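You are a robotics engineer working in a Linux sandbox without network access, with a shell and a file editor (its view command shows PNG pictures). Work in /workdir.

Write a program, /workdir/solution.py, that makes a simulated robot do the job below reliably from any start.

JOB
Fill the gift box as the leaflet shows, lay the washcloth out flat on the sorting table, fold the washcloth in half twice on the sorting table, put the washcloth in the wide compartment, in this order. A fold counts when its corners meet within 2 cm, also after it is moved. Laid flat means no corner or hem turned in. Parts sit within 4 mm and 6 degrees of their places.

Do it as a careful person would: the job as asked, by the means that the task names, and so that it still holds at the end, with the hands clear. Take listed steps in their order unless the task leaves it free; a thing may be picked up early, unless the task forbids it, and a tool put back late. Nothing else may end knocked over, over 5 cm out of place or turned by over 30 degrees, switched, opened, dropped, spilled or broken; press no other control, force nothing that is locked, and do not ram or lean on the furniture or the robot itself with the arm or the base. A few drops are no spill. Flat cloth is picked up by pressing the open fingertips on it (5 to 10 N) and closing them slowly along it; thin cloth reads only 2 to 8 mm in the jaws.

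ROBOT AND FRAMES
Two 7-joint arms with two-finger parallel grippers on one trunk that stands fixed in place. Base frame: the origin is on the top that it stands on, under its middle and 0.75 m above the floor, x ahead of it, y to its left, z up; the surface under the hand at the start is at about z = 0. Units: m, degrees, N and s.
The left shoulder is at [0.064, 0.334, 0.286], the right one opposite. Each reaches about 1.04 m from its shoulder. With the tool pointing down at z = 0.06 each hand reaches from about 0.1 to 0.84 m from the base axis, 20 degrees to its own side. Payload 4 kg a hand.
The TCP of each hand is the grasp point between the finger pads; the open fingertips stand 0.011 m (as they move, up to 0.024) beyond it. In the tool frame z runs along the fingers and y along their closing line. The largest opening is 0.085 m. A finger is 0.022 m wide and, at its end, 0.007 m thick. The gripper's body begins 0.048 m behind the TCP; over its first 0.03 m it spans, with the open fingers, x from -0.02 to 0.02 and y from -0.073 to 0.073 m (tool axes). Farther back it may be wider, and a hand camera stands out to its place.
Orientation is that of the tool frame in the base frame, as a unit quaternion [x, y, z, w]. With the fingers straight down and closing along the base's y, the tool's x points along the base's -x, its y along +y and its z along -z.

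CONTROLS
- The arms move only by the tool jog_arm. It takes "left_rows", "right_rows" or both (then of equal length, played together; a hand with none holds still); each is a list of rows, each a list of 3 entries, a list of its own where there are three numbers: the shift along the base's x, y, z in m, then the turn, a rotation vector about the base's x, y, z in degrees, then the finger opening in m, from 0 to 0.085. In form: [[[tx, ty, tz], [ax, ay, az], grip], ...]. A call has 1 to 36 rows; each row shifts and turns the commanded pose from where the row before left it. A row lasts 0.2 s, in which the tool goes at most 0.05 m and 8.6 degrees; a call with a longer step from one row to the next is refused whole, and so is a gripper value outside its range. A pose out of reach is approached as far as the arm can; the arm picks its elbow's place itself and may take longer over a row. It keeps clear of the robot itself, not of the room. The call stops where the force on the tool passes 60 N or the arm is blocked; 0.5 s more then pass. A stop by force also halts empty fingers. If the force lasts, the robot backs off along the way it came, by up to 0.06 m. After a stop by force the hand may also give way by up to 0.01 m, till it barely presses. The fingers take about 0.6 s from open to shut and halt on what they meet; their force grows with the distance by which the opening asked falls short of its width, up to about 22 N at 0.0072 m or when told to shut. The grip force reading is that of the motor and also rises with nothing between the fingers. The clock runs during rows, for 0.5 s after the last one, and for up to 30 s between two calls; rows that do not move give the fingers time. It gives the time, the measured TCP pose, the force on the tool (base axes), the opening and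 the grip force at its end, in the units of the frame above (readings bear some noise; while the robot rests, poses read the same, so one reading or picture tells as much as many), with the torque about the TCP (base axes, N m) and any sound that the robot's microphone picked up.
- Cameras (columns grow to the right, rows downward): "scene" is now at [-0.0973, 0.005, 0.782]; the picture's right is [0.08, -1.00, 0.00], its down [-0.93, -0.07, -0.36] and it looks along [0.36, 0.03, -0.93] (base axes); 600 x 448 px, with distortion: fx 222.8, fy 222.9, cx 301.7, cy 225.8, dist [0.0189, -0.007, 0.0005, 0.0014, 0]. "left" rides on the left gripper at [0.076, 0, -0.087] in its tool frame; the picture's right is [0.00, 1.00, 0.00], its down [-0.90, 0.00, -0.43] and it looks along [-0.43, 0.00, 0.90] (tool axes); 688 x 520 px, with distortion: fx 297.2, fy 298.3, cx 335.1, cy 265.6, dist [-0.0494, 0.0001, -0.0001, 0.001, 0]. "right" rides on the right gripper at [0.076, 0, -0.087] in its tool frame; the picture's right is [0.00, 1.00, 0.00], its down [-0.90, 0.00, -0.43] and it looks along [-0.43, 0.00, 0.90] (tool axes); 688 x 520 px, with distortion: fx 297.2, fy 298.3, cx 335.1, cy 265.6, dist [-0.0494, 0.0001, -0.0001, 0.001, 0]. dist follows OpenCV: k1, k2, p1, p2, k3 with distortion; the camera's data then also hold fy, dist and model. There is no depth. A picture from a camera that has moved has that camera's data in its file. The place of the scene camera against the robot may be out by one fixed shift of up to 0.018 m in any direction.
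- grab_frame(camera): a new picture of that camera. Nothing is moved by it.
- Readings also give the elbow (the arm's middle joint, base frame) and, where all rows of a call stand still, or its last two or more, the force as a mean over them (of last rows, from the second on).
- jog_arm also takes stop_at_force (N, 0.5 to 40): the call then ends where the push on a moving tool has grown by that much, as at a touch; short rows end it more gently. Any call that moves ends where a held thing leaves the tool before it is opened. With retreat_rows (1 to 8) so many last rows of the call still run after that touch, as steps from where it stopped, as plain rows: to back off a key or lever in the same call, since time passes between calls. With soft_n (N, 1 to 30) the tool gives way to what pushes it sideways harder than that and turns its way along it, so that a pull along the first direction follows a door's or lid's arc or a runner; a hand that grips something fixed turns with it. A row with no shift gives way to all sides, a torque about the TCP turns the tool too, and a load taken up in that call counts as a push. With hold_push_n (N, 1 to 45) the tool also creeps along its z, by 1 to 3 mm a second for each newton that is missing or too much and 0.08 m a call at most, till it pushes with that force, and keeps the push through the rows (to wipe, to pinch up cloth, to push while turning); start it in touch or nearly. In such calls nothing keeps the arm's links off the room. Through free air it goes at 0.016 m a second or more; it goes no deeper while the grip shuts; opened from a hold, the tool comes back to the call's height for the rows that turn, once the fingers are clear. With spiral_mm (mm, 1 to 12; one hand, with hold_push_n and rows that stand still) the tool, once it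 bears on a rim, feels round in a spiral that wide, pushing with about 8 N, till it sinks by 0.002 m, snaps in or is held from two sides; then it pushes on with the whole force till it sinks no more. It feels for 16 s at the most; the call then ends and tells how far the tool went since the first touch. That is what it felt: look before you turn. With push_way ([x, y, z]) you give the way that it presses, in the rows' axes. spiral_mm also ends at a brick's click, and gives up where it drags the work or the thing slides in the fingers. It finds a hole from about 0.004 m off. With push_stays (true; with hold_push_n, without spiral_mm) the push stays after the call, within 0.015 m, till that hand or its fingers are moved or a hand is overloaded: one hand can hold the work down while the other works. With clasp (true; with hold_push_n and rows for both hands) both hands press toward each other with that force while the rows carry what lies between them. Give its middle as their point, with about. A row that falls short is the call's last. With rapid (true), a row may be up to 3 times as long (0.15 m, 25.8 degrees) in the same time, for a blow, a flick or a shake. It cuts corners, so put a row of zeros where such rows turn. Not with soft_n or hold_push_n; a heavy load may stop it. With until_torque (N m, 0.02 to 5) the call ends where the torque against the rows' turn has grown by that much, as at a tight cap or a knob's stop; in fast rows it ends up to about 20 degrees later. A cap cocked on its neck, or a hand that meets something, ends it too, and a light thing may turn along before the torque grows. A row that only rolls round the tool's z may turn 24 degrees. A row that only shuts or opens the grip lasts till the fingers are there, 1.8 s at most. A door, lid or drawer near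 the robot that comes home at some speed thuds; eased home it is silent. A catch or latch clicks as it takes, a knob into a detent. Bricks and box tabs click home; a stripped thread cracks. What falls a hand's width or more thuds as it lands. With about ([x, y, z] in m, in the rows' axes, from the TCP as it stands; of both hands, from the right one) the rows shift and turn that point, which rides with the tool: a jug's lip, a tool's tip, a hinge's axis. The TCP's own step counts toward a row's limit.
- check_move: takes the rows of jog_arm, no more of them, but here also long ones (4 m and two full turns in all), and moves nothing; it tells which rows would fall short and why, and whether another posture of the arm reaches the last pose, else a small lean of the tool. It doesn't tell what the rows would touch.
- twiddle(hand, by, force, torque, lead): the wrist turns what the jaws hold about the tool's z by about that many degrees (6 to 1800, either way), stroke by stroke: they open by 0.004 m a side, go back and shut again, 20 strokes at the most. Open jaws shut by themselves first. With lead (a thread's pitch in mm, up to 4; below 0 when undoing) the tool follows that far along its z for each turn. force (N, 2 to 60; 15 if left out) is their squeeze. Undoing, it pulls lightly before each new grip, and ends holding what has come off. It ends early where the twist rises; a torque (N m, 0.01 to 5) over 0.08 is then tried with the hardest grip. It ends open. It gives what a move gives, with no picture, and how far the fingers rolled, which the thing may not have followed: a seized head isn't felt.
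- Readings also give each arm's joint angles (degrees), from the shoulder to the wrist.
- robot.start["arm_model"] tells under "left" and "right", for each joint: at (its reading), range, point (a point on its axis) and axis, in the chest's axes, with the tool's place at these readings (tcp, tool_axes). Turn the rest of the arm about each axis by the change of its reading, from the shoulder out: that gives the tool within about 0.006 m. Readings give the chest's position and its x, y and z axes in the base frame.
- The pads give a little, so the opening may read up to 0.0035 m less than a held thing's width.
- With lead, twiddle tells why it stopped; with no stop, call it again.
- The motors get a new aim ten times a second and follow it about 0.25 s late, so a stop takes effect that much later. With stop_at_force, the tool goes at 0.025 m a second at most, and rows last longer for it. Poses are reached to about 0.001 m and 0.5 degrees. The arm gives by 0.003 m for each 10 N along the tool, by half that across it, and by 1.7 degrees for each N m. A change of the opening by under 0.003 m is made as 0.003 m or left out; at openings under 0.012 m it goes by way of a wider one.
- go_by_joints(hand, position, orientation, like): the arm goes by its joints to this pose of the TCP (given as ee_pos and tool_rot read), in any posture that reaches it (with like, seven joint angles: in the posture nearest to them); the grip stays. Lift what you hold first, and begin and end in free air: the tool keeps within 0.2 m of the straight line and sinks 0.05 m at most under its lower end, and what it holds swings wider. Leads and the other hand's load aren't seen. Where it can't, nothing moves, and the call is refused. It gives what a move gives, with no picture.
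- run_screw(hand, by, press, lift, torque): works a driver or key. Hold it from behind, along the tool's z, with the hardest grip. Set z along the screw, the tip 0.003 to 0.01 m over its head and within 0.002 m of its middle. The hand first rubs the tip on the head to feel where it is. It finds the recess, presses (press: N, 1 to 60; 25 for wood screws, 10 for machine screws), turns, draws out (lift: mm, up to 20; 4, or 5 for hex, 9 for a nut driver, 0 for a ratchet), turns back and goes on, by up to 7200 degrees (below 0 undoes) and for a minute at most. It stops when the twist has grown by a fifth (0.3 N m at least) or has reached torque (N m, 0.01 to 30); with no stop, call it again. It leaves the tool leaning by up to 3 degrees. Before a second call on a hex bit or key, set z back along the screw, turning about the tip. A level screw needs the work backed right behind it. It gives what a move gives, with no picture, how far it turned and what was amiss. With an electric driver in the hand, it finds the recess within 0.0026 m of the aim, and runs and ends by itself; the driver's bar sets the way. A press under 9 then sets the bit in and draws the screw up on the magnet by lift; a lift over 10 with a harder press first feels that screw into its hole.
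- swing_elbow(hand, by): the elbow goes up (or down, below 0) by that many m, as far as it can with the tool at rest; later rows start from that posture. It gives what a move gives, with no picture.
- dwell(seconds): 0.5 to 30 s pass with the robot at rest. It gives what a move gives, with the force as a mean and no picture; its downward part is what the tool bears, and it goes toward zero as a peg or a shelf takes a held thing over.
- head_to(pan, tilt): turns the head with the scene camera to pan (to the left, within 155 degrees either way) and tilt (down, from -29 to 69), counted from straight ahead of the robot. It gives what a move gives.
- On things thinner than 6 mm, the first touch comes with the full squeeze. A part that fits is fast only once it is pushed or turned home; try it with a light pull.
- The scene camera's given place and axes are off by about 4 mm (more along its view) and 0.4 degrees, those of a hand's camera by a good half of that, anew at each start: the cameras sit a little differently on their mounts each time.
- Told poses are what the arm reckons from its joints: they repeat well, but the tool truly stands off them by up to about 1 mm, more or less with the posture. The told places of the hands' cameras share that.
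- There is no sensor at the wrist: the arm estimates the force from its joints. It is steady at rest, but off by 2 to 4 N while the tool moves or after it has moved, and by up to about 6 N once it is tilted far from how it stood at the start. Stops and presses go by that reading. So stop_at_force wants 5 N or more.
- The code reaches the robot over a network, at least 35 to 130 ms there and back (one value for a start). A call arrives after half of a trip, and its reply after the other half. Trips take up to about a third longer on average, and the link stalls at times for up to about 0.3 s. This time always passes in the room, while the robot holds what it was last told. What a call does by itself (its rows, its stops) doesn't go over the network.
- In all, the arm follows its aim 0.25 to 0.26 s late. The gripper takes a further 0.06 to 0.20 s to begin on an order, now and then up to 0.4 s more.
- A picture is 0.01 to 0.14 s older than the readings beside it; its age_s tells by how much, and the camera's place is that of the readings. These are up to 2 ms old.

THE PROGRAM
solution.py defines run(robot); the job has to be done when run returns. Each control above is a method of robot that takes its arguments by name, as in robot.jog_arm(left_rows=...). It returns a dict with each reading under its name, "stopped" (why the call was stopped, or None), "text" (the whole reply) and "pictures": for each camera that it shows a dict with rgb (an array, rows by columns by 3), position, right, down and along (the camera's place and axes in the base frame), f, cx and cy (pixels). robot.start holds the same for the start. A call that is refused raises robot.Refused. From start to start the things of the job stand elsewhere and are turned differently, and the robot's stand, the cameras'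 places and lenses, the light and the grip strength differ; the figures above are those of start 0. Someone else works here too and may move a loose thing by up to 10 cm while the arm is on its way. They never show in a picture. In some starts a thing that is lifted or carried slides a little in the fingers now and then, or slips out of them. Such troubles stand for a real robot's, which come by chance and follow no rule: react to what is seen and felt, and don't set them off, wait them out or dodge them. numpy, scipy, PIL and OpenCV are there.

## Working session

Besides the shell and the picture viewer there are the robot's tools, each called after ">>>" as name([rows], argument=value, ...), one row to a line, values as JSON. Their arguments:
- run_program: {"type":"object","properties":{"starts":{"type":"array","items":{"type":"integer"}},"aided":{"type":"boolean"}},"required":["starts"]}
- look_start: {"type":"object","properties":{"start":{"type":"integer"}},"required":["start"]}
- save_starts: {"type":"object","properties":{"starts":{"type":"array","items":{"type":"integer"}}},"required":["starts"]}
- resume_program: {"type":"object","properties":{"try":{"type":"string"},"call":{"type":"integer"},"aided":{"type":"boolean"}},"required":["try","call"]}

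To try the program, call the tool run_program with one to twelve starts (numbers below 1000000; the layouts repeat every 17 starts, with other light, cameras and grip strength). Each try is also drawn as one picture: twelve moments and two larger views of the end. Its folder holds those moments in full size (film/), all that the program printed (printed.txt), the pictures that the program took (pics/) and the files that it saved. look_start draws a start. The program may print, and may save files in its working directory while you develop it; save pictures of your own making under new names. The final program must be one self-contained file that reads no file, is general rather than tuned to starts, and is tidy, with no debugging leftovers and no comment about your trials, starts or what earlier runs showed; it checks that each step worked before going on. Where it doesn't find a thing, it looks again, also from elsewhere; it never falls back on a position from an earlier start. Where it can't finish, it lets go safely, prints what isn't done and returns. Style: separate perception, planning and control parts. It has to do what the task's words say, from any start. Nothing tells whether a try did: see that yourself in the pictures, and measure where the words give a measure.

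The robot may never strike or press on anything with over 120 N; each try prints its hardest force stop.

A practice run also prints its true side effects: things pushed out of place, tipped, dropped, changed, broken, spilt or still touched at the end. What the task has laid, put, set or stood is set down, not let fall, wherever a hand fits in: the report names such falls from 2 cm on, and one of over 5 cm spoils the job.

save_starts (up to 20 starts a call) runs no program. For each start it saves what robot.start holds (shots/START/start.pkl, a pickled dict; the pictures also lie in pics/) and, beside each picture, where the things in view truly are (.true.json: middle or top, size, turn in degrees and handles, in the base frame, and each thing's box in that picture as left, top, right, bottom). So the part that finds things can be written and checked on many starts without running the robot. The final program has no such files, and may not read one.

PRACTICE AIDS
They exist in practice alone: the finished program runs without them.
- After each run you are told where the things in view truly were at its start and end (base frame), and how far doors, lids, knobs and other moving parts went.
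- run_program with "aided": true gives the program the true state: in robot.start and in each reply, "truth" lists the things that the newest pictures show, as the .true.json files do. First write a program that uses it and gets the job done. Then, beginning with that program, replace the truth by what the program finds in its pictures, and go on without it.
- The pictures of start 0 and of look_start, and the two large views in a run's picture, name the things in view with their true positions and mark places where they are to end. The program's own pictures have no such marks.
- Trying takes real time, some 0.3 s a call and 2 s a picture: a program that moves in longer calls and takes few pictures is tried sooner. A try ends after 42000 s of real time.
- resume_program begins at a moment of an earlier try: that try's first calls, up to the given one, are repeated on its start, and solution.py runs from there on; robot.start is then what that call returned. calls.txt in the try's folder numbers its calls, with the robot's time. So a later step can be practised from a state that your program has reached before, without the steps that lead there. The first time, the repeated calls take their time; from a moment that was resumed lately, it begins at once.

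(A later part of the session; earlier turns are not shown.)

View /workdir/tmp/a.png

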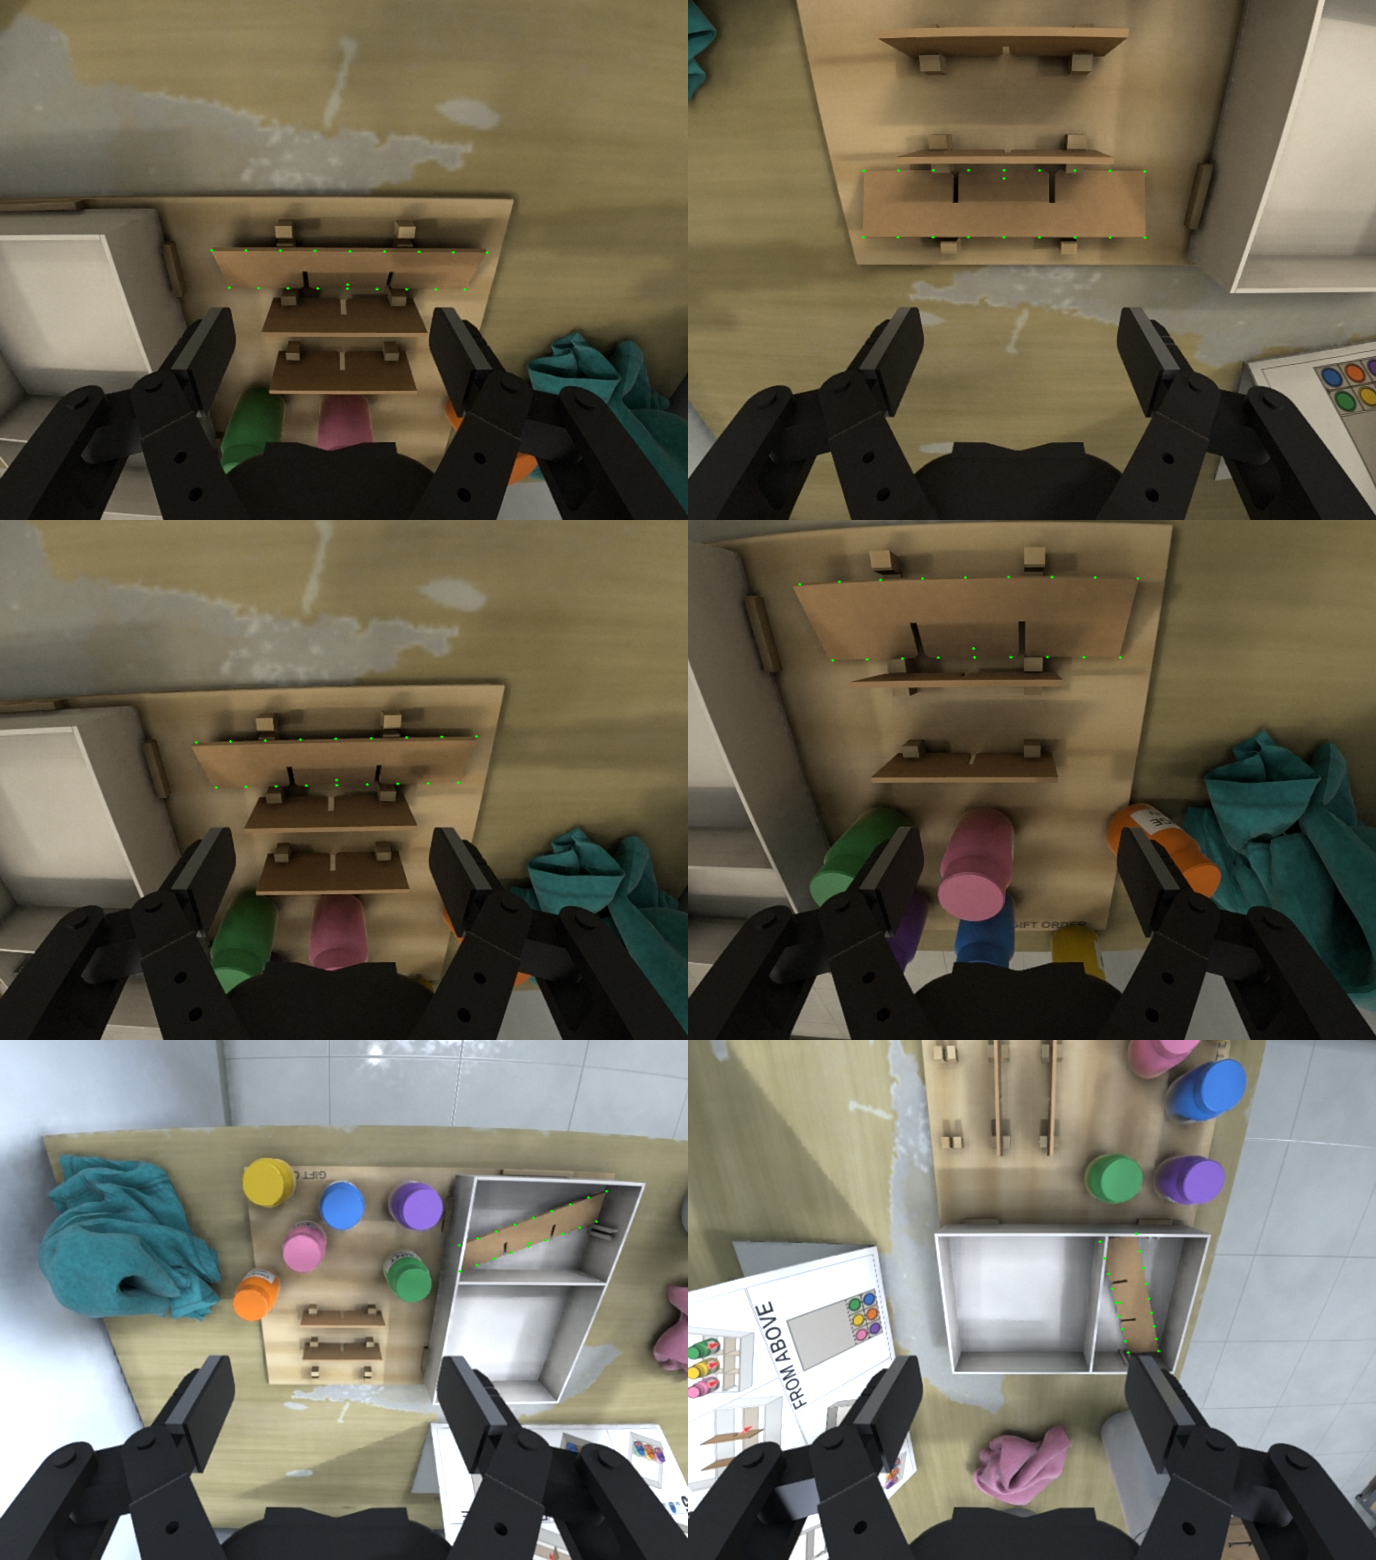

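```bash
cd /workdir && ls src tmp/src_G && wc -l src/* solution.py && cat tmp/r53.py && cat dev/build.py && diff -r src tmp/src_G | head -400
```

```text
src:
a_head.py
b_geometry.py
c_control.py
d_view.py
e_shapes.py
f_parts.py
h_cloth_seen.py
j_room.py
k_box_plan.py
k_cloth_plan.py
n_worker.py
o_box_job.py
p_cloth_job.py
y_debug.py
z_main.py

tmp/src_G:
a_head.py
b_geometry.py
c_control.py
d_view.py
e_shapes.py
f_parts.py
h_cloth_seen.py
j_room.py
k_box_plan.py
k_cloth_plan.py
n_worker.py
o_box_job.py
p_cloth_job.py
y_debug.py
z_main.py
    44 src/a_head.py
   158 src/b_geometry.py
   197 src/c_control.py
   115 src/d_view.py
   152 src/e_shapes.py
   253 src/f_parts.py
   207 src/h_cloth_seen.py
   182 src/j_room.py
   272 src/k_box_plan.py
   372 src/k_cloth_plan.py
   145 src/n_worker.py
   430 src/o_box_job.py
   423 src/p_cloth_job.py
    78 src/y_debug.py
    21 src/z_main.py
  2734 solution.py
  5783 total
def run(robot):
    arms, room = Arms(robot), Room()
    def show(tag):
        arms.look("right"); T = DBG["truth"]; s, b = T["long strip"][0], T["gift box"][0]
        B = Frame(at_height(b["centre"], 0), b["yaw"]); p = arms.pose("right")
        builtins.print(tag, "strip in box", np.round(B.to_local(s["centre"]) * 1e3, 1), s["yaw"] - b["yaw"], s["tilt"], s["foot_top_z"], "box", ab(b["centre"]), b["yaw"], b.get("tilt"), "tip", np.round(B.to_local(p.tip) * 1e3, 1), "F", ab(arms.force("right")), ab(arms.force("left")), arms.opening("right"))
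    arms.grip["right"] = 0
    arms.look("scene"); show("start"); T = DBG["truth"]
    room.box = Frame(at_height(T["gift box"][0]["centre"], 0), T["gift box"][0]["yaw"]); true_leaflet(room)
    w = BoxWork(arms, room); park = w.park
    w.park = lambda hand: (show("pulled"), park(hand))
    DBG["verbose"] = True
    builtins.print(plan_hold_down(room))
    try: w.draw_out()
    except Failed as e: builtins.print(e)
    show("end")
"""build.py [final | runfile]: join src/*.py into solution.py"""
import sys,glob,re
mode=sys.argv[1] if len(sys.argv)>1 else 'dev'
out=''
for f in sorted(glob.glob('/workdir/src/*.py')):
    n=f.split('/')[-1]
    if n.startswith('y_') and mode=='final': continue
    if n.startswith('z_') and mode not in('final','dev'): continue
    out+=open(f).read()
if mode=='final': out=''.join(l for l in out.splitlines(True) if '#DBG' not in l)
elif mode=='-': out+=sys.stdin.read()
elif mode!='dev': out+=open(mode).read()
open(sys.argv[2] if len(sys.argv)>2 else '/workdir/solution.py','w').write(out.rstrip('\n')+'\n')
compile(out,'solution.py','exec')
diff -r src/f_parts.py tmp/src_G/f_parts.py
155,197d154
< def spot_fallen_strip(view, length, centre, reach):
<     """The likeliest place near `centre` for a strip that lies on its face."""
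<     u, z = length / 2, 0.016
<     marks = np.array([(x, v, z, 1 if abs(v) < 0.02 else -1) for x in np.linspace(0.005 - u, u - 0.005, 16)
<                       for v in (-0.026, -0.01, 0, 0.01, 0.026)]
<                      + [(side * (u + 0.008), v, z, -3) for side in (-1, 1) for v in (-0.01, 0, 0.01)])
<     card = (np.clip(view.brown, 0.12, 0.18) - 0.12) * view.past_fingers
<     return search(view, card, marks, centre, reach, range(-90, 90, 3), 0.002).moved((0, 0, z))
< 
< 
< def fit_fallen_strip(views, length, rough):
<     """The frame on the upper face of a strip that lies near `rough`, its v toward its top; or None.
< 
<     The long strip has its slots in the top half, a short one in the bottom half.
<     """
<     u, v = length / 2, STRIP_HEIGHT / 2
<     edges = Edges([border for side in (-1, 1) for border in (
<         ((0.003 - u, side * v, 0), (u - 0.003, side * v, 0), -side * unit(90)),
<         ((side * u, 0.003 - v, 0), (side * u, v - 0.003, 0), -side * unit(0)))], piece=0.008)
<     middle, sights = rough.to_base(np.outer(np.linspace(-0.8, 0.8, 30), (u, 0, 0))), []
<     for view in views:
<         unlike = view.log_rgb - np.median(view.sample(view.log_rgb, middle), axis=0)
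<         unlike = 3 * abs(unlike[..., 0] - unlike[..., 1]) + abs(unlike[..., 1])
<         sights.append((view, -np.sqrt(unlike + 0.15), edges))
<     guesses = [rough.moved((0, 0, z), roll=roll)
<                for roll, z in ((0, -0.006), (0, 0.006), (-22, 0), (22, 0), (-45, 0.008), (45, 0.008))]
<     fit = max((fit_edges(sights, guess, (0.007, 0.004, 0.002, 0.001), 0.03, (0.02, 0.02, 0.02, 5, 10, 20))
<                for guess in guesses), key=lambda fit: fit.pieces)
<     DBG["strip_fit"] = fit #DBG
< 
<     def slotted(side):
<         slots = (-SLOT_OFFSET, SLOT_OFFSET) if length == LONG_STRIP else (0,)
<         rows = [Grid(fit.frame.moved((slot, side * v / 2, 0)), (-0.006, 0.006), (-0.007, 0.007), 0.0005)
<                 for slot in slots]
<         return sum(np.ptp(view.sample(image, row.points(0.0)).mean(0))
<                    for row in rows for view, image, _ in sights)
< 
<     DBG["slots"] = slotted(1), slotted(-1) #DBG
<     if fit.pieces < 0.6 * len(views) * len(edges.points) or fit.frame.tilt > 70:
<         return None
<     return fit.frame.moved((0, 0, 0), 180 * ((slotted(1) > slotted(-1)) != (length == LONG_STRIP)))
< 
< 
diff -r src/k_box_plan.py tmp/src_G/k_box_plan.py
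217,257d216
< def plan_edge_grasp(room, part, lying):
<     """A grasp across both edges of a fallen strip, and the frame that it would have if it were
<     rolled upright about its middle line. Beside the holders only the long one's ends lie free."""
<     floor = BOX_FLOOR if room.over_box(lying.origin) else BOARD_TOP
<     alongs = (-0.068, -0.015, 0.0, -0.035) if part.length == LONG_STRIP else (-0.015, -0.035, 0.0)
<     middle = Frame(lying.at(0, 0, -STRIP_THICKNESS / 2), lying.yaw,
<                    unit(lying.yaw) * (unit(lying.yaw) @ lying.lean))
<     for lean, along, turn in itertools.product(sorted(range(-24, 25, 4), key=abs), alongs, (0, 180)):
<         upright = middle.moved((0, 0, STRIP_HEIGHT / 2), turn)
<         grasp = Grasp(along, upright.at(along, 0)[2] - floor, lean, STRIP_HEIGHT,
<                       0.012 + STRIP_HEIGHT * lying.axes[2, 2])
<         if grasp_room(room, grasp, upright.moved((0, 0, 0.012)), grasp.wide) > 0.002:
<             return grasp, upright
<     raise Failed("it has fallen over where the hand does not get at it")
< 
< 
< def strip_roll(lying, upright, opening):
<     """How far the strip's top is turned toward the v of `upright` between fingers at `opening`,
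<     which may have steepened it."""
<     _, across, up = upright.axes @ lying.axes[1]
<     across = math.copysign(min(abs(across), (opening + 0.001) / STRIP_HEIGHT), across)
<     return math.degrees(math.atan2(across, math.copysign(math.sqrt(1 - across ** 2), up)))
< 
< 
< def plan_handover(room, part, grasps, roll):
<     """Where the left hand takes the strip by its end and rolls it upright between the right
<     hand's `grasps`: the strip's frame, and the left hand's poses before and after the roll."""
<     point = room.box.at(0, WIDE_MIDDLE, 0.165)
<     for pitch, aside in itertools.product((45, 38, 52, 30), (0, 20, -20, 40)):
<         way = bearing(SHOULDER["left"] - point) + aside
<         strip = Frame(point, way, -pitch * unit(way))
<         rolled = Pose.from_tip(strip.at(part.length / 2 - 0.018, 0, -STRIP_HEIGHT / 2), way,
<                                (pitch - 90) * unit(way))
<         lefts = [replace(rolled, yaw=way - roll * share) for share in (1, 0.5, 0)]
<         rights = [grasp.pose(strip.moved((0, 0, back)), 0.06) for grasp in grasps for back in (0, 0.04)]
<         if (all_in_reach("left", lefts) and all_in_reach("right", rights)
<                 and room.clearance(*lefts, *rights) > 0.015):
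<             return strip, lefts[0], rolled
<     raise Failed("the hands do not meet over the box")
< 
< 
diff -r src/o_box_job.py tmp/src_G/o_box_job.py
11d10
<     FALLEN_VANTAGES = ((0.15, 0.03, 270), (0.0, -0.04, 90), (0.2, 0.1, 90))
16d14
<         self.vacant = None  # The holder of a strip that is on its way.
55,124d52
<     def find_fallen_strip(self, part):
<         """Measure a strip that lies on its face from both sides; None if there is none."""
<         for vantage in self.FALLEN_VANTAGES:
<             rough = spot_fallen_strip(self.look_around(vantage), part.length, self.room.box.at(0.12, 0.03), 0.22)
<             views = [self.look_at("right", rough.at(0, side * 0.012), 0.18,
<                                   [rough.yaw - side * 90, rough.yaw + side * 90]) for side in (1, -1)]
<             rough = spot_fallen_strip(views[0], part.length, rough.origin, 0.02)
<             lying = fit_fallen_strip(views, part.length, rough)
<             f = DBG["strip_fit"]; print("  fallen", bool(lying), f.frame, f.pieces, DBG["slots"], [(t["centre"], t["yaw"], t["tilt"]) for t in DBG["truth"].get(part.name, [])]) #DBG
<             if lying:
<                 return lying
<         return None
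< 
<     def pick_up_fallen(self, part, lying):
<         """Take a fallen strip by its edges; returns the grasp and the strip's roll in it."""
<         arms = self.arms
<         grasp, upright = plan_edge_grasp(self.room, part, lying)
<         pose = grasp.pose(upright, grasp.wide)
<         self.travel("right", pose.raised(0.07))
<         arms.go("right", pose.raised(0.045))
<         arms.probe({"right": pose.raised(-0.012)}, force=7.0)
<         print("  edge grasp", grasp, arms.pose("right").p - pose.p, arms.force("right")) #DBG
<         if arms.pose("right").p[2] - pose.p[2] > 0.008:
<             raise Failed("something is in the fingers' way")
<         arms.set_grip("right", 0.0)
<         print("  gripped", arms.opening("right"), arms.force("right"), arms.pose("right").tip) #DBG
<         grasp = grasp.as_taken(upright, arms.pose("right"))
<         arms.go("right", *(arms.pose("right").raised(z) for z in (0.01, 0.12)), step=0.02)
<         if not arms.grips_something("right"):
<             raise Failed("it is not in the fingers")
<         return grasp, strip_roll(lying, upright, arms.opening("right"))
< 
<     def take_over(self, hand, pose, opening):
<         """One hand comes onto the strip at `pose`, then the other lets go and draws back."""
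<         arms, other = self.arms, OTHER[hand]
<         arms.go(hand, pose.opened(opening).shifted(-0.035 * pose.rot[:, 2]), pose.opened(opening), step=0.02)
<         with suppress(Stopped):
<             arms.set_grip(hand, 0.0)
<         print("  over", hand, arms.opening(hand), arms.opening(other), arms.force(hand), arms.force(other), arms.pose(hand).p - pose.p) #DBG
<         if not arms.grips_something(hand):
<             raise Failed("it is not in the fingers")
<         loose = arms.pose(other).opened(arms.opening(other) + 0.02)
<         arms.go(other, loose, loose.shifted(-0.035 * loose.rot[:, 2]), step=0.02)
< 
<     def set_upright(self, part, lying):
<         """Both hands turn a fallen strip upright; the right one stands it in its holder again."""
<         arms = self.arms
<         grasp = Grasp(0.0 if part.length == LONG_STRIP else -0.015, 0.018, 0.0, part.width)
<         by_edges, roll = self.pick_up_fallen(part, lying)
<         strip, taking, rolled = plan_handover(self.room, part, (by_edges, grasp), roll)
<         print("  handover", by_edges, roll, strip, taking) #DBG
<         try:
<             arms.go("right", by_edges.pose(strip), step=0.03)
<             self.travel("left", taking.opened(0.04).shifted(-0.09 * taking.rot[:, 2]))
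<             self.take_over("left", taking, 0.04)
<             arms.go("left", rolled)
<             self.take_over("right", grasp.pose(strip), 0.03)
<         finally:
<             self.park("left")
<         arms.go("right", grasp.pose(Frame(strip.origin, strip.yaw)))
<         self.check_held(part)
<         holder = replace(self.vacant, yaw=strip.yaw + wrap(self.vacant.yaw - strip.yaw, 180))
<         self.hand_back(part, grasp, holder)
< 
<     def get_strip_ready(self, part):
<         lying = self.vacant and self.find_fallen_strip(part)
<         if lying:
<             self.set_upright(part, lying)
<         return self.find_strip(part)
< 
314d241
<             self.feel_into_holder(grasp, start)
318,330d244
<     def feel_into_holder(self, grasp, holder):
<         """Where the strip has come down on the holder's pegs, try a little to either side."""
<         arms = self.arms
<         for across in (0.0015, -0.0015, 0.003, -0.003, 0.0):
<             seat = grasp.pose(holder.moved((0, across, 0)))
<             above = arms.pose("right").p[2] - seat.p[2]
<             print("  holder %.4f" % above) #DBG
<             if above < 0.007:
<                 self.vacant = None
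<                 return
<             arms.go("right", arms.pose("right").raised(0.016), seat.raised(above + 0.016))
<             arms.probe({"right": seat}, force=7.0)
< 
347c261
<         seen = self.get_jar_ready(part) if part.colour else self.get_strip_ready(part)
---
>         seen = self.get_jar_ready(part) if part.colour else self.find_strip(part)
350d263
<         self.vacant = start if part.length else None
363d275
<         self.vacant = None
```

```bash
cd /workdir && cat src/o_box_job.py
```

```text
# ======================================================================================
# The job: the gift box
# ======================================================================================

class BoxWork(Worker):
    """The right hand puts the parts into the box one by one."""

    # Where to look for parts and with which yaw, in the box's frame. Strips are seen at a slant.
    JAR_VANTAGES = ((0.22, -0.02, 90), (0.25, 0.08, 270), (0.05, -0.05, 90), (0.35, -0.1, 90))
    STRIP_VANTAGES = ((0.21, 0.15, 270), (0.22, -0.1, 90), (0.1, 0.05, 180), (0.3, 0.05, 0))
    FALLEN_VANTAGES = ((0.15, 0.03, 270), (0.0, -0.04, 90), (0.2, 0.1, 90))

    def __init__(self, arms, room):
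        super().__init__(arms, room)
        self.packed = set()
        self.vacant = None  # The holder of a strip that is on its way.

    def note_jars(self, view):
        """Keep track of the jars that are still to be packed."""
        jars = self.room.jars
        for colour in COLOURS.keys() - self.packed:
            known = jars[colour].origin if colour in jars else self.room.box.at(0.22, -0.07)
            for place in sorted(spot_jars(view, colour), key=lambda place: span(place, known)):
                lid = span(place, known) < 0.3 and (outline_jar([view], colour, place)
                                                    or outline_jar([view], colour, place, lying=True))
                if lid and lid_shows(view, colour, lid):
                    jars[colour] = lid
                    break

    def look_around(self, vantage=JAR_VANTAGES[0]):
        """A picture of the parts from high above."""
        u, v, turn = vantage
        box = self.room.box
        view = self.look_at("right", box.at(u, v), 0.36, [box.yaw + turn, box.yaw + turn + 180])
        self.note_jars(view)
        return view

    def find_strip(self, part):
        """Measure a strip from beside its middle, where both ends show alike."""
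        for vantage in self.STRIP_VANTAGES:
            view, box = self.look_around(vantage), self.room.box
            strip = spot_strip(view, part.length, box.at(0.16, 0.03), 0.2, box, 0.45)
            print("  rough", strip and true_part(part, strip), DBG["strip_fit"].pieces) #DBG
            if strip is None:
                continue
            nearer = math.copysign(1, strip.to_local(view.position)[1])
            for side in (nearer, -nearer):
                view = self.look_at("right", strip.at(0, side * 0.045), 0.14, [strip.yaw - side * 90])
                close = spot_strip(view, part.length, strip.origin, 0.024, box, 0.7)
                print("  fine", close and true_part(part, close), DBG["strip_fit"].pieces) #DBG
                if close:
                    return close
        raise Failed(f"the {part.name} is not in sight")

    def find_fallen_strip(self, part):
        """Measure a strip that lies on its face from both sides; None if there is none."""
        for vantage in self.FALLEN_VANTAGES:
            rough = spot_fallen_strip(self.look_around(vantage), part.length, self.room.box.at(0.12, 0.03), 0.22)
            views = [self.look_at("right", rough.at(0, side * 0.012), 0.18,
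                                  [rough.yaw - side * 90, rough.yaw + side * 90]) for side in (1, -1)]
            rough = spot_fallen_strip(views[0], part.length, rough.origin, 0.02)
            lying = fit_fallen_strip(views, part.length, rough)
            f = DBG["strip_fit"]; print("  fallen", bool(lying), f.frame, f.pieces, DBG["slots"], [(t["centre"], t["yaw"], t["tilt"]) for t in DBG["truth"].get(part.name, [])]) #DBG
            if lying:
                return lying
        return None

    def pick_up_fallen(self, part, lying):
        """Take a fallen strip by its edges; returns the grasp and the strip's roll in it."""
        arms = self.arms
        grasp, upright = plan_edge_grasp(self.room, part, lying)
        pose = grasp.pose(upright, grasp.wide)
        self.travel("right", pose.raised(0.07))
        arms.go("right", pose.raised(0.045))
        arms.probe({"right": pose.raised(-0.012)}, force=7.0)
        print("  edge grasp", grasp, arms.pose("right").p - pose.p, arms.force("right")) #DBG
        if arms.pose("right").p[2] - pose.p[2] > 0.008:
            raise Failed("something is in the fingers' way")
        arms.set_grip("right", 0.0)
        print("  gripped", arms.opening("right"), arms.force("right"), arms.pose("right").tip) #DBG
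        grasp = grasp.as_taken(upright, arms.pose("right"))
        arms.go("right", *(arms.pose("right").raised(z) for z in (0.01, 0.12)), step=0.02)
        if not arms.grips_something("right"):
            raise Failed("it is not in the fingers")
        return grasp, strip_roll(lying, upright, arms.opening("right"))

    def take_over(self, hand, pose, opening):
        """One hand comes onto the strip at `pose`, then the other lets go and draws back."""
        arms, other = self.arms, OTHER[hand]
        arms.go(hand, pose.opened(opening).shifted(-0.035 * pose.rot[:, 2]), pose.opened(opening), step=0.02)
        with suppress(Stopped):
            arms.set_grip(hand, 0.0)
        print("  over", hand, arms.opening(hand), arms.opening(other), arms.force(hand), arms.force(other), arms.pose(hand).p - pose.p) #DBG
        if not arms.grips_something(hand):
            raise Failed("it is not in the fingers")
        loose = arms.pose(other).opened(arms.opening(other) + 0.02)
        arms.go(other, loose, loose.shifted(-0.035 * loose.rot[:, 2]), step=0.02)

    def set_upright(self, part, lying):
        """Both hands turn a fallen strip upright; the right one stands it in its holder again."""
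        arms = self.arms
        grasp = Grasp(0.0 if part.length == LONG_STRIP else -0.015, 0.018, 0.0, part.width)
        by_edges, roll = self.pick_up_fallen(part, lying)
        strip, taking, rolled = plan_handover(self.room, part, (by_edges, grasp), roll)
        print("  handover", by_edges, roll, strip, taking) #DBG
        try:
            arms.go("right", by_edges.pose(strip), step=0.03)
            self.travel("left", taking.opened(0.04).shifted(-0.09 * taking.rot[:, 2]))
            self.take_over("left", taking, 0.04)
            arms.go("left", rolled)
            self.take_over("right", grasp.pose(strip), 0.03)
        finally:
            self.park("left")
        arms.go("right", grasp.pose(Frame(strip.origin, strip.yaw)))
        self.check_held(part)
        holder = replace(self.vacant, yaw=strip.yaw + wrap(self.vacant.yaw - strip.yaw, 180))
        self.hand_back(part, grasp, holder)

    def get_strip_ready(self, part):
        lying = self.vacant and self.find_fallen_strip(part)
        if lying:
            self.set_upright(part, lying)
        return self.find_strip(part)

    def find_jar(self, colour):
        """Measure a jar's lid from two sides."""
        for vantage in (None, *self.JAR_VANTAGES):
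            if vantage:
                self.look_around(vantage)
            if colour not in self.room.jars:
                continue
            views, lid = [], self.room.jars[colour]
            place = lid.at(0, 0, -0.01)
            for turn in (90, 180):
                yaws = [self.room.box.yaw + turn + half for half in (0, 180)]
                views.append(self.look_from("right", plan_hover(self.room, at_height(place, 0.073), yaws)))
                lid = fit_lid(views, colour, outline_jar(views, colour, place)) or fit_lid(views, colour, lid)
                print("  lid", lid and (true_part(Part(colour + " jar", 0, colour=colour), lid), DBG["lid_fit"].pieces)) #DBG
                place = lid.origin if lid else place
            if lid and lid.tilt < (15 if self.room.over_box(lid.origin) else 5):
                return fit_lid(views, colour, Frame(lid.origin, 0.0), (0.01, 0.01, 0.005, 0, 0, 0)) or lid
            if lid is None or lid.tilt > 35:
                lid = outline_jar(views, colour, place, lying=True) or lid
                print("  lying?", lid and true_part(Part(colour + " jar", 0, colour=colour), lid), DBG.get("share")) #DBG
            if lid:
                return lid
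        raise Failed(f"the {colour} jar is not in sight")

    def stand_up(self, lid):
        """Take a jar that has fallen over by its body and set it down on the board; returns where."""
        arms = self.arms
        for grasp, poses, end in plan_rightings(self.room, lid):
            above = poses[0].opened(grasp.wide).raised(0.09)
            if arms.can_follow({"right": [above.raised(0.06), *poses]}):
                print("  righting", grasp, [(ab(p.tip), round(p.yaw), ab(p.lean)) for p in (poses[0], poses[-1])], end.tilt) #DBG
                break
        else:
            raise Failed("it has fallen over where the hand does not get at it")
        self.travel("right", above.raised(0.06))
        arms.go("right", above.raised(-0.045))
        arms.probe({"right": above.raised(-0.09)}, force=8.0)
        arms.set_grip("right", 0.0)
        print("  gripped", arms.opening("right"), arms.pose("right").p - poses[0].p) #DBG
        if abs(arms.opening("right") - grasp.width) > 0.004:
            raise Failed("it is not in the fingers")
        arms.go("right", *poses[1:-1], step=0.025)
        arms.probe({"right": poses[-1].raised(-0.01)}, force=7.0)
        print("  down", arms.pose("right").p - poses[-1].p) #DBG
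        self.let_go(grasp.wide)
        return end

    def level(self, part, lid):
        """A jar that leans sits askew in the fingers: stand it in the wide compartment first."""
        grasp, start, end = plan_grasp(self.room, part, lid, spare_place(self.room.box))
        self.hand_back(part, self.take(part, grasp, start), end)
        return end

    def get_jar_ready(self, part):
        for attempt in range(4):
            lid = self.find_jar(part.colour)
            del self.room.jars[part.colour]
            if lid.tilt < (60 if attempt > 1 else 7):
                return lid
            self.room.jars[part.colour] = self.stand_up(lid) if lid.tilt >= 60 else self.level(part, lid)
        raise Failed("it does not stay upright")

    def take(self, part, grasp, start):
        """Grip the part; returns the grasp as it came out."""
        arms = self.arms
        pose = grasp.pose(start, grasp.wide)
        self.travel("right", pose.shifted(start.axes[2] * 0.06))
        if part.colour and not lid_shows(arms.look("right"), part.colour, start):
            raise Failed("it has been moved")
        arms.go("right", pose.shifted(start.axes[2] * 0.03))
        if arms.probe({"right": pose}, force=8.0):
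            raise Failed("something is in the fingers' way")
        arms.set_grip("right", 0.0)
        print("  gripped", arms.opening("right"), arms.force("right")) #DBG
        self.check_held(part)
        return grasp.as_taken(start, arms.pose("right"))

    def holds(self, part):
        return self.arms.grip["right"] == 0 and -0.0016 < self.arms.opening("right") - part.width < 0.003

    def check_held(self, part):
        if not self.holds(part):
            raise Failed("it is not in the fingers")

    def seat(self, part, grasp, end):
        """Lower the part till it stands; where it catches, try a little to the side."""
        arms = self.arms
        force, step = 18.0 if part.length == LONG_STRIP else 7.0, 0.02 if part.colour else 0.0018
        for again, seat in enumerate(plan_seats(grasp, part, end)):
            if again:
                above = arms.pose("right").p[2] - seat.p[2] + 0.005
                arms.go("right", arms.commanded("right").raised(0.005), seat.raised(above))
            for _ in range(1 if part.colour else 2):
                arms.creep("right", [seat], force, step)
                self.check_held(part)
                print("  seat %.4f" % (arms.pose("right").p[2] - seat.p[2]), again, arms.force("right"), bool(arms.reading["stopped"])) #DBG
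                if arms.pose("right").p[2] - seat.p[2] < 0.01:
                    return
        if part.length == LONG_STRIP:
            self.draw_out()
        raise Failed("it does not go in")

    def draw_out(self):
        """A wedged strip would take the box along, so the left hand holds that down."""
        arms, hold = self.arms, plan_hold_down(self.room)
        try:
            self.travel("left", hold.raised(0.07))
            arms.probe({"left": hold.raised(-0.005)}, force=15.0)
            arms.go("right", arms.commanded("right").raised(0.05), step=0.004)
        finally:
            self.park("left")

    def press_down(self):
        """A jar that does not bear on the floor would jump aside as the fingers open."""
        arms = self.arms
        arms.probe({"right": arms.commanded("right").raised(-0.005)}, force=7.0, step=0.003)
        arms.go("right", arms.commanded("right").raised(-0.002))
        print("  pressed", arms.force("right")) #DBG

    def let_go(self, opening):
        loose = self.arms.commanded("right").opened(opening)
        self.arms.go("right", loose, loose.raised(0.01), loose.raised(0.025), loose.raised(0.09))

    def carry(self, part, grasp, start, end):
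        poses = plan_carry(grasp, part, start, end)
        self.arms.go("right", *poses[:2], step=0.025)
        self.arms.go("right", *poses[2:], step=0.035)
        self.check_held(part)

    def grip_afresh(self, part, rest):
        """Rest a strip on the rim and loosen the fingers: that undoes any slide or tilt in them."""
        arms, loose = self.arms, part.width + 0.002
        arms.go("right", rest.raised(0.024), rest.raised(0.012), step=0.02)
        arms.probe({"right": rest}, force=7.0, step=0.003)
        arms.set_grip("right", loose)
        arms.go("right", rest.opened(loose))
        arms.set_grip("right", 0.0)
        self.check_held(part)
        arms.go("right", rest.raised(0.012))

    def set_in(self, part, grasp, end):
        arms = self.arms
        turn = round((end.yaw - part.goal(self.room.box).yaw) / 15) * 15
        self.follow_box(arms.look("right"))
        print("  above", true_in_hand(part, grasp, end, arms)) #DBG
        end = part.goal(self.room.box).moved((0, 0, 0), turn)
        if part.length == LONG_STRIP:
            self.grip_afresh(part, plan_rest(grasp, end))
        dip, level = plan_entry(grasp, part, end)
        lead_in = plan_squaring(grasp, part, end) or [dip[0].raised(0.016)]
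        arms.go("right", *lead_in, dip[0].raised(0.008), step=0.02)
        caught = arms.creep("right", dip, force=7.0)
        if level and (caught or arms.creep("right", level, force=14.0)):
            arms.look("right"); print("  caught", caught, true_in_hand(part, grasp, end, arms)) #DBG
            raise Failed("it catches on the rim")
        arms.trim("right")
        self.seat(part, grasp, end)
        if part.colour:
            self.press_down()
        print("   end off", np.round(ab((arms.pose("right").p - grasp.pose(end).p) * 1e3), 1), "%.2f" % (arms.pose("right").yaw - grasp.pose(end).yaw)) #DBG
        self.let_go(grasp.loose)

    def check_place(self, part):
        """Look at the part from where the hand has drawn back to, and from two more places."""
        above = self.arms.commanded("right")
        for side in (0, 1, -1) if part.colour else (1, -1):
            if side:
                self.arms.go("right", plan_aside(above, self.room.box, side))
            view = self.arms.look("right")
            self.follow_box(view)
            goal = part.goal(self.room.box)
            stands = (standing_lid([view], part.colour, goal) if part.colour
                      else strip_stands(view, part.length, goal))
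            print("  placed", true_part(part, goal), bool(stands), DBG["stands"]) #DBG
            if stands:
                return
        raise Failed("it does not stand in its place")

    def hand_back(self, part, grasp, start):
        """Stand a part that sits askew in the fingers down, to take it anew: a jar in the wide
        compartment, a strip in its holder, where it settles between the barely open fingers."""
        arms = self.arms
        if part.colour:
            start = replace(spare_place(self.room.box), yaw=start.yaw)
        pose, over = arms.commanded("right"), plan_carry(grasp, part, start, start)[-1]
        arms.go("right", pose.raised(over.p[2] - pose.p[2]), over, over.raised(-0.04), step=0.03)
        arms.probe({"right": grasp.pose(start)}, force=7.0)
        arms.look("right"); print("  handed back", arms.pose("right").p[2] - grasp.pose(start).p[2], true_in_hand(part, grasp, start, arms)) #DBG
        if part.length:
            self.feel_into_holder(grasp, start)
            arms.set_grip("right", part.width + 0.002)
        self.let_go(grasp.loose)

    def feel_into_holder(self, grasp, holder):
        """Where the strip has come down on the holder's pegs, try a little to either side."""
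        arms = self.arms
        for across in (0.0015, -0.0015, 0.003, -0.003, 0.0):
            seat = grasp.pose(holder.moved((0, across, 0)))
            above = arms.pose("right").p[2] - seat.p[2]
            print("  holder %.4f" % above) #DBG
            if above < 0.007:
                self.vacant = None
                return
            arms.go("right", arms.pose("right").raised(0.016), seat.raised(above + 0.016))
            arms.probe({"right": seat}, force=7.0)

    def back_off(self):
        """Open the fingers a little and draw them straight out."""
        pose = self.arms.pose("right")
        pose = pose.opened(max(pose.grip, min(self.arms.opening("right") + 0.01, WIDE_OPEN)))
        with suppress(Stopped):
            self.arms.go("right", pose, pose.raised(max(0.0, 0.16 - pose.p[2])), step=0.025)

    def feel_for(self, grasp, end):
        """A strip that slips out over its place comes to stand there or to hang on the rim."""
        pose = grasp.pose(end, grasp.loose)
        self.back_off()
        self.travel("right", pose.raised(0.08))
        if not self.arms.probe({"right": pose}, force=7.0):
            self.arms.set_grip("right", 0.0)

    def pack(self, part):
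        seen = self.get_jar_ready(part) if part.colour else self.get_strip_ready(part)
        grasp, start, end = plan_grasp(self.room, part, seen, part.goal(self.room.box))
        grasp, box = self.take(part, grasp, start), self.room.box
        self.vacant = start if part.length else None
        try:
            self.carry(part, grasp, start, end)
            self.set_in(part, grasp, end)
        except Failed:
            if part.length and not self.holds(part) and self.room.over_box(self.arms.pose("right").tip):
                self.feel_for(grasp, end.carried(box, self.room.box))
            if self.holds(part):
                self.hand_back(part, grasp, start.carried(box, self.room.box))
            raise
        self.room.note_packed(part)
        self.check_place(part)
        self.packed.add(part.colour)
        self.vacant = None

    def insist(self, part):
        print(part.name, "t", self.arms.reading["t"]) #DBG
        self.packed.discard(part.colour)
        for _ in range(6):
            try:
                return self.pack(part)
            except Failed as trouble:
                print(f"The {part.name} needs another try: {trouble}")
                self.back_off()
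                if isinstance(trouble, Stopped):
                    with suppress(Failed):
                        self.park("right")
                self.arms.look("right"); print("   truth", [(ab(t["centre"]), t["yaw"] + 45, t["tilt"]) for t in DBG["truth"].get(part.name)]) #DBG
        raise Failed(f"the {part.name} is not in the box")

    def adjust(self, part, lid, shove):
        """Take a jar where it stands, `shove` it that far along u and set it in the middle of its cell."""
        arms, box = self.arms, self.room.box
        print("adjust", part.name, shove) #DBG
        del self.room.jars[part.colour]
        try:
            grasp, _, end = plan_grasp(self.room, part, lid, part.goal(box))
            grasp = self.take(part, replace(grasp, wide=grasp.loose + 0.002), replace(lid, yaw=end.yaw))
            middle = grasp.pose(end).raised(0.002)
            arms.go("right", arms.commanded("right").raised(0.002), middle, step=0.002)
            arms.creep("right", [middle.shifted(shove * box.axes[0])], 8.0, 0.001)
            arms.go("right", middle, step=0.002)
            arms.trim("right")
            self.press_down()
            self.let_go(grasp.loose)
        except Failed as trouble:
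            print(f"The {part.name} was not set right: {trouble}")
            self.back_off()
        self.room.note_packed(part)

    def correct(self, parts, tolerance):
        """Look the filled compartment over and mend one fault; False if there is none."""
        box = self.room.box
        middle = box.at(0, NARROW_MIDDLE, BOX_RIM)
        views = [self.look_at("right", middle, 0.19, [box.yaw + turn, box.yaw + 270]) for turn in (180, 90)]
        self.follow_box(*views)
        goals = [(part, part.goal(self.room.box)) for part in parts]
        lids = {part.colour: standing_lid(views, part.colour, goal) for part, goal in goals if part.colour}
        for part, goal in reversed(goals):
            swing = strip_swing(views, goal) if part.length == SHORT_STRIP else 0
            print("  check", part.name, DBG["ridge"] if part.length == SHORT_STRIP else lids.get(part.colour) and np.round(goal.to_local(lids[part.colour].origin) * 1e3, 1), true_part(part, goal)) #DBG
            if part.colour and lids[part.colour] is None:
                self.insist(part)
            elif part.colour and span(lids[part.colour].origin, goal.origin) > tolerance:
                self.adjust(part, lids[part.colour], 0.0)
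            elif abs(swing) > 4:
                jar, shove = plan_shove(parts, part, swing)
                self.adjust(jar, lids[jar.colour], shove)
            else:
                continue
            return True
        return False

    def fill(self, parts):
        self.park("left")
        for part in parts:
            self.insist(part)
        if all(self.correct(parts, tolerance) for tolerance in np.linspace(0.0028, 0.004, 8)):
            raise Failed("the parts do not stay in their places")
```

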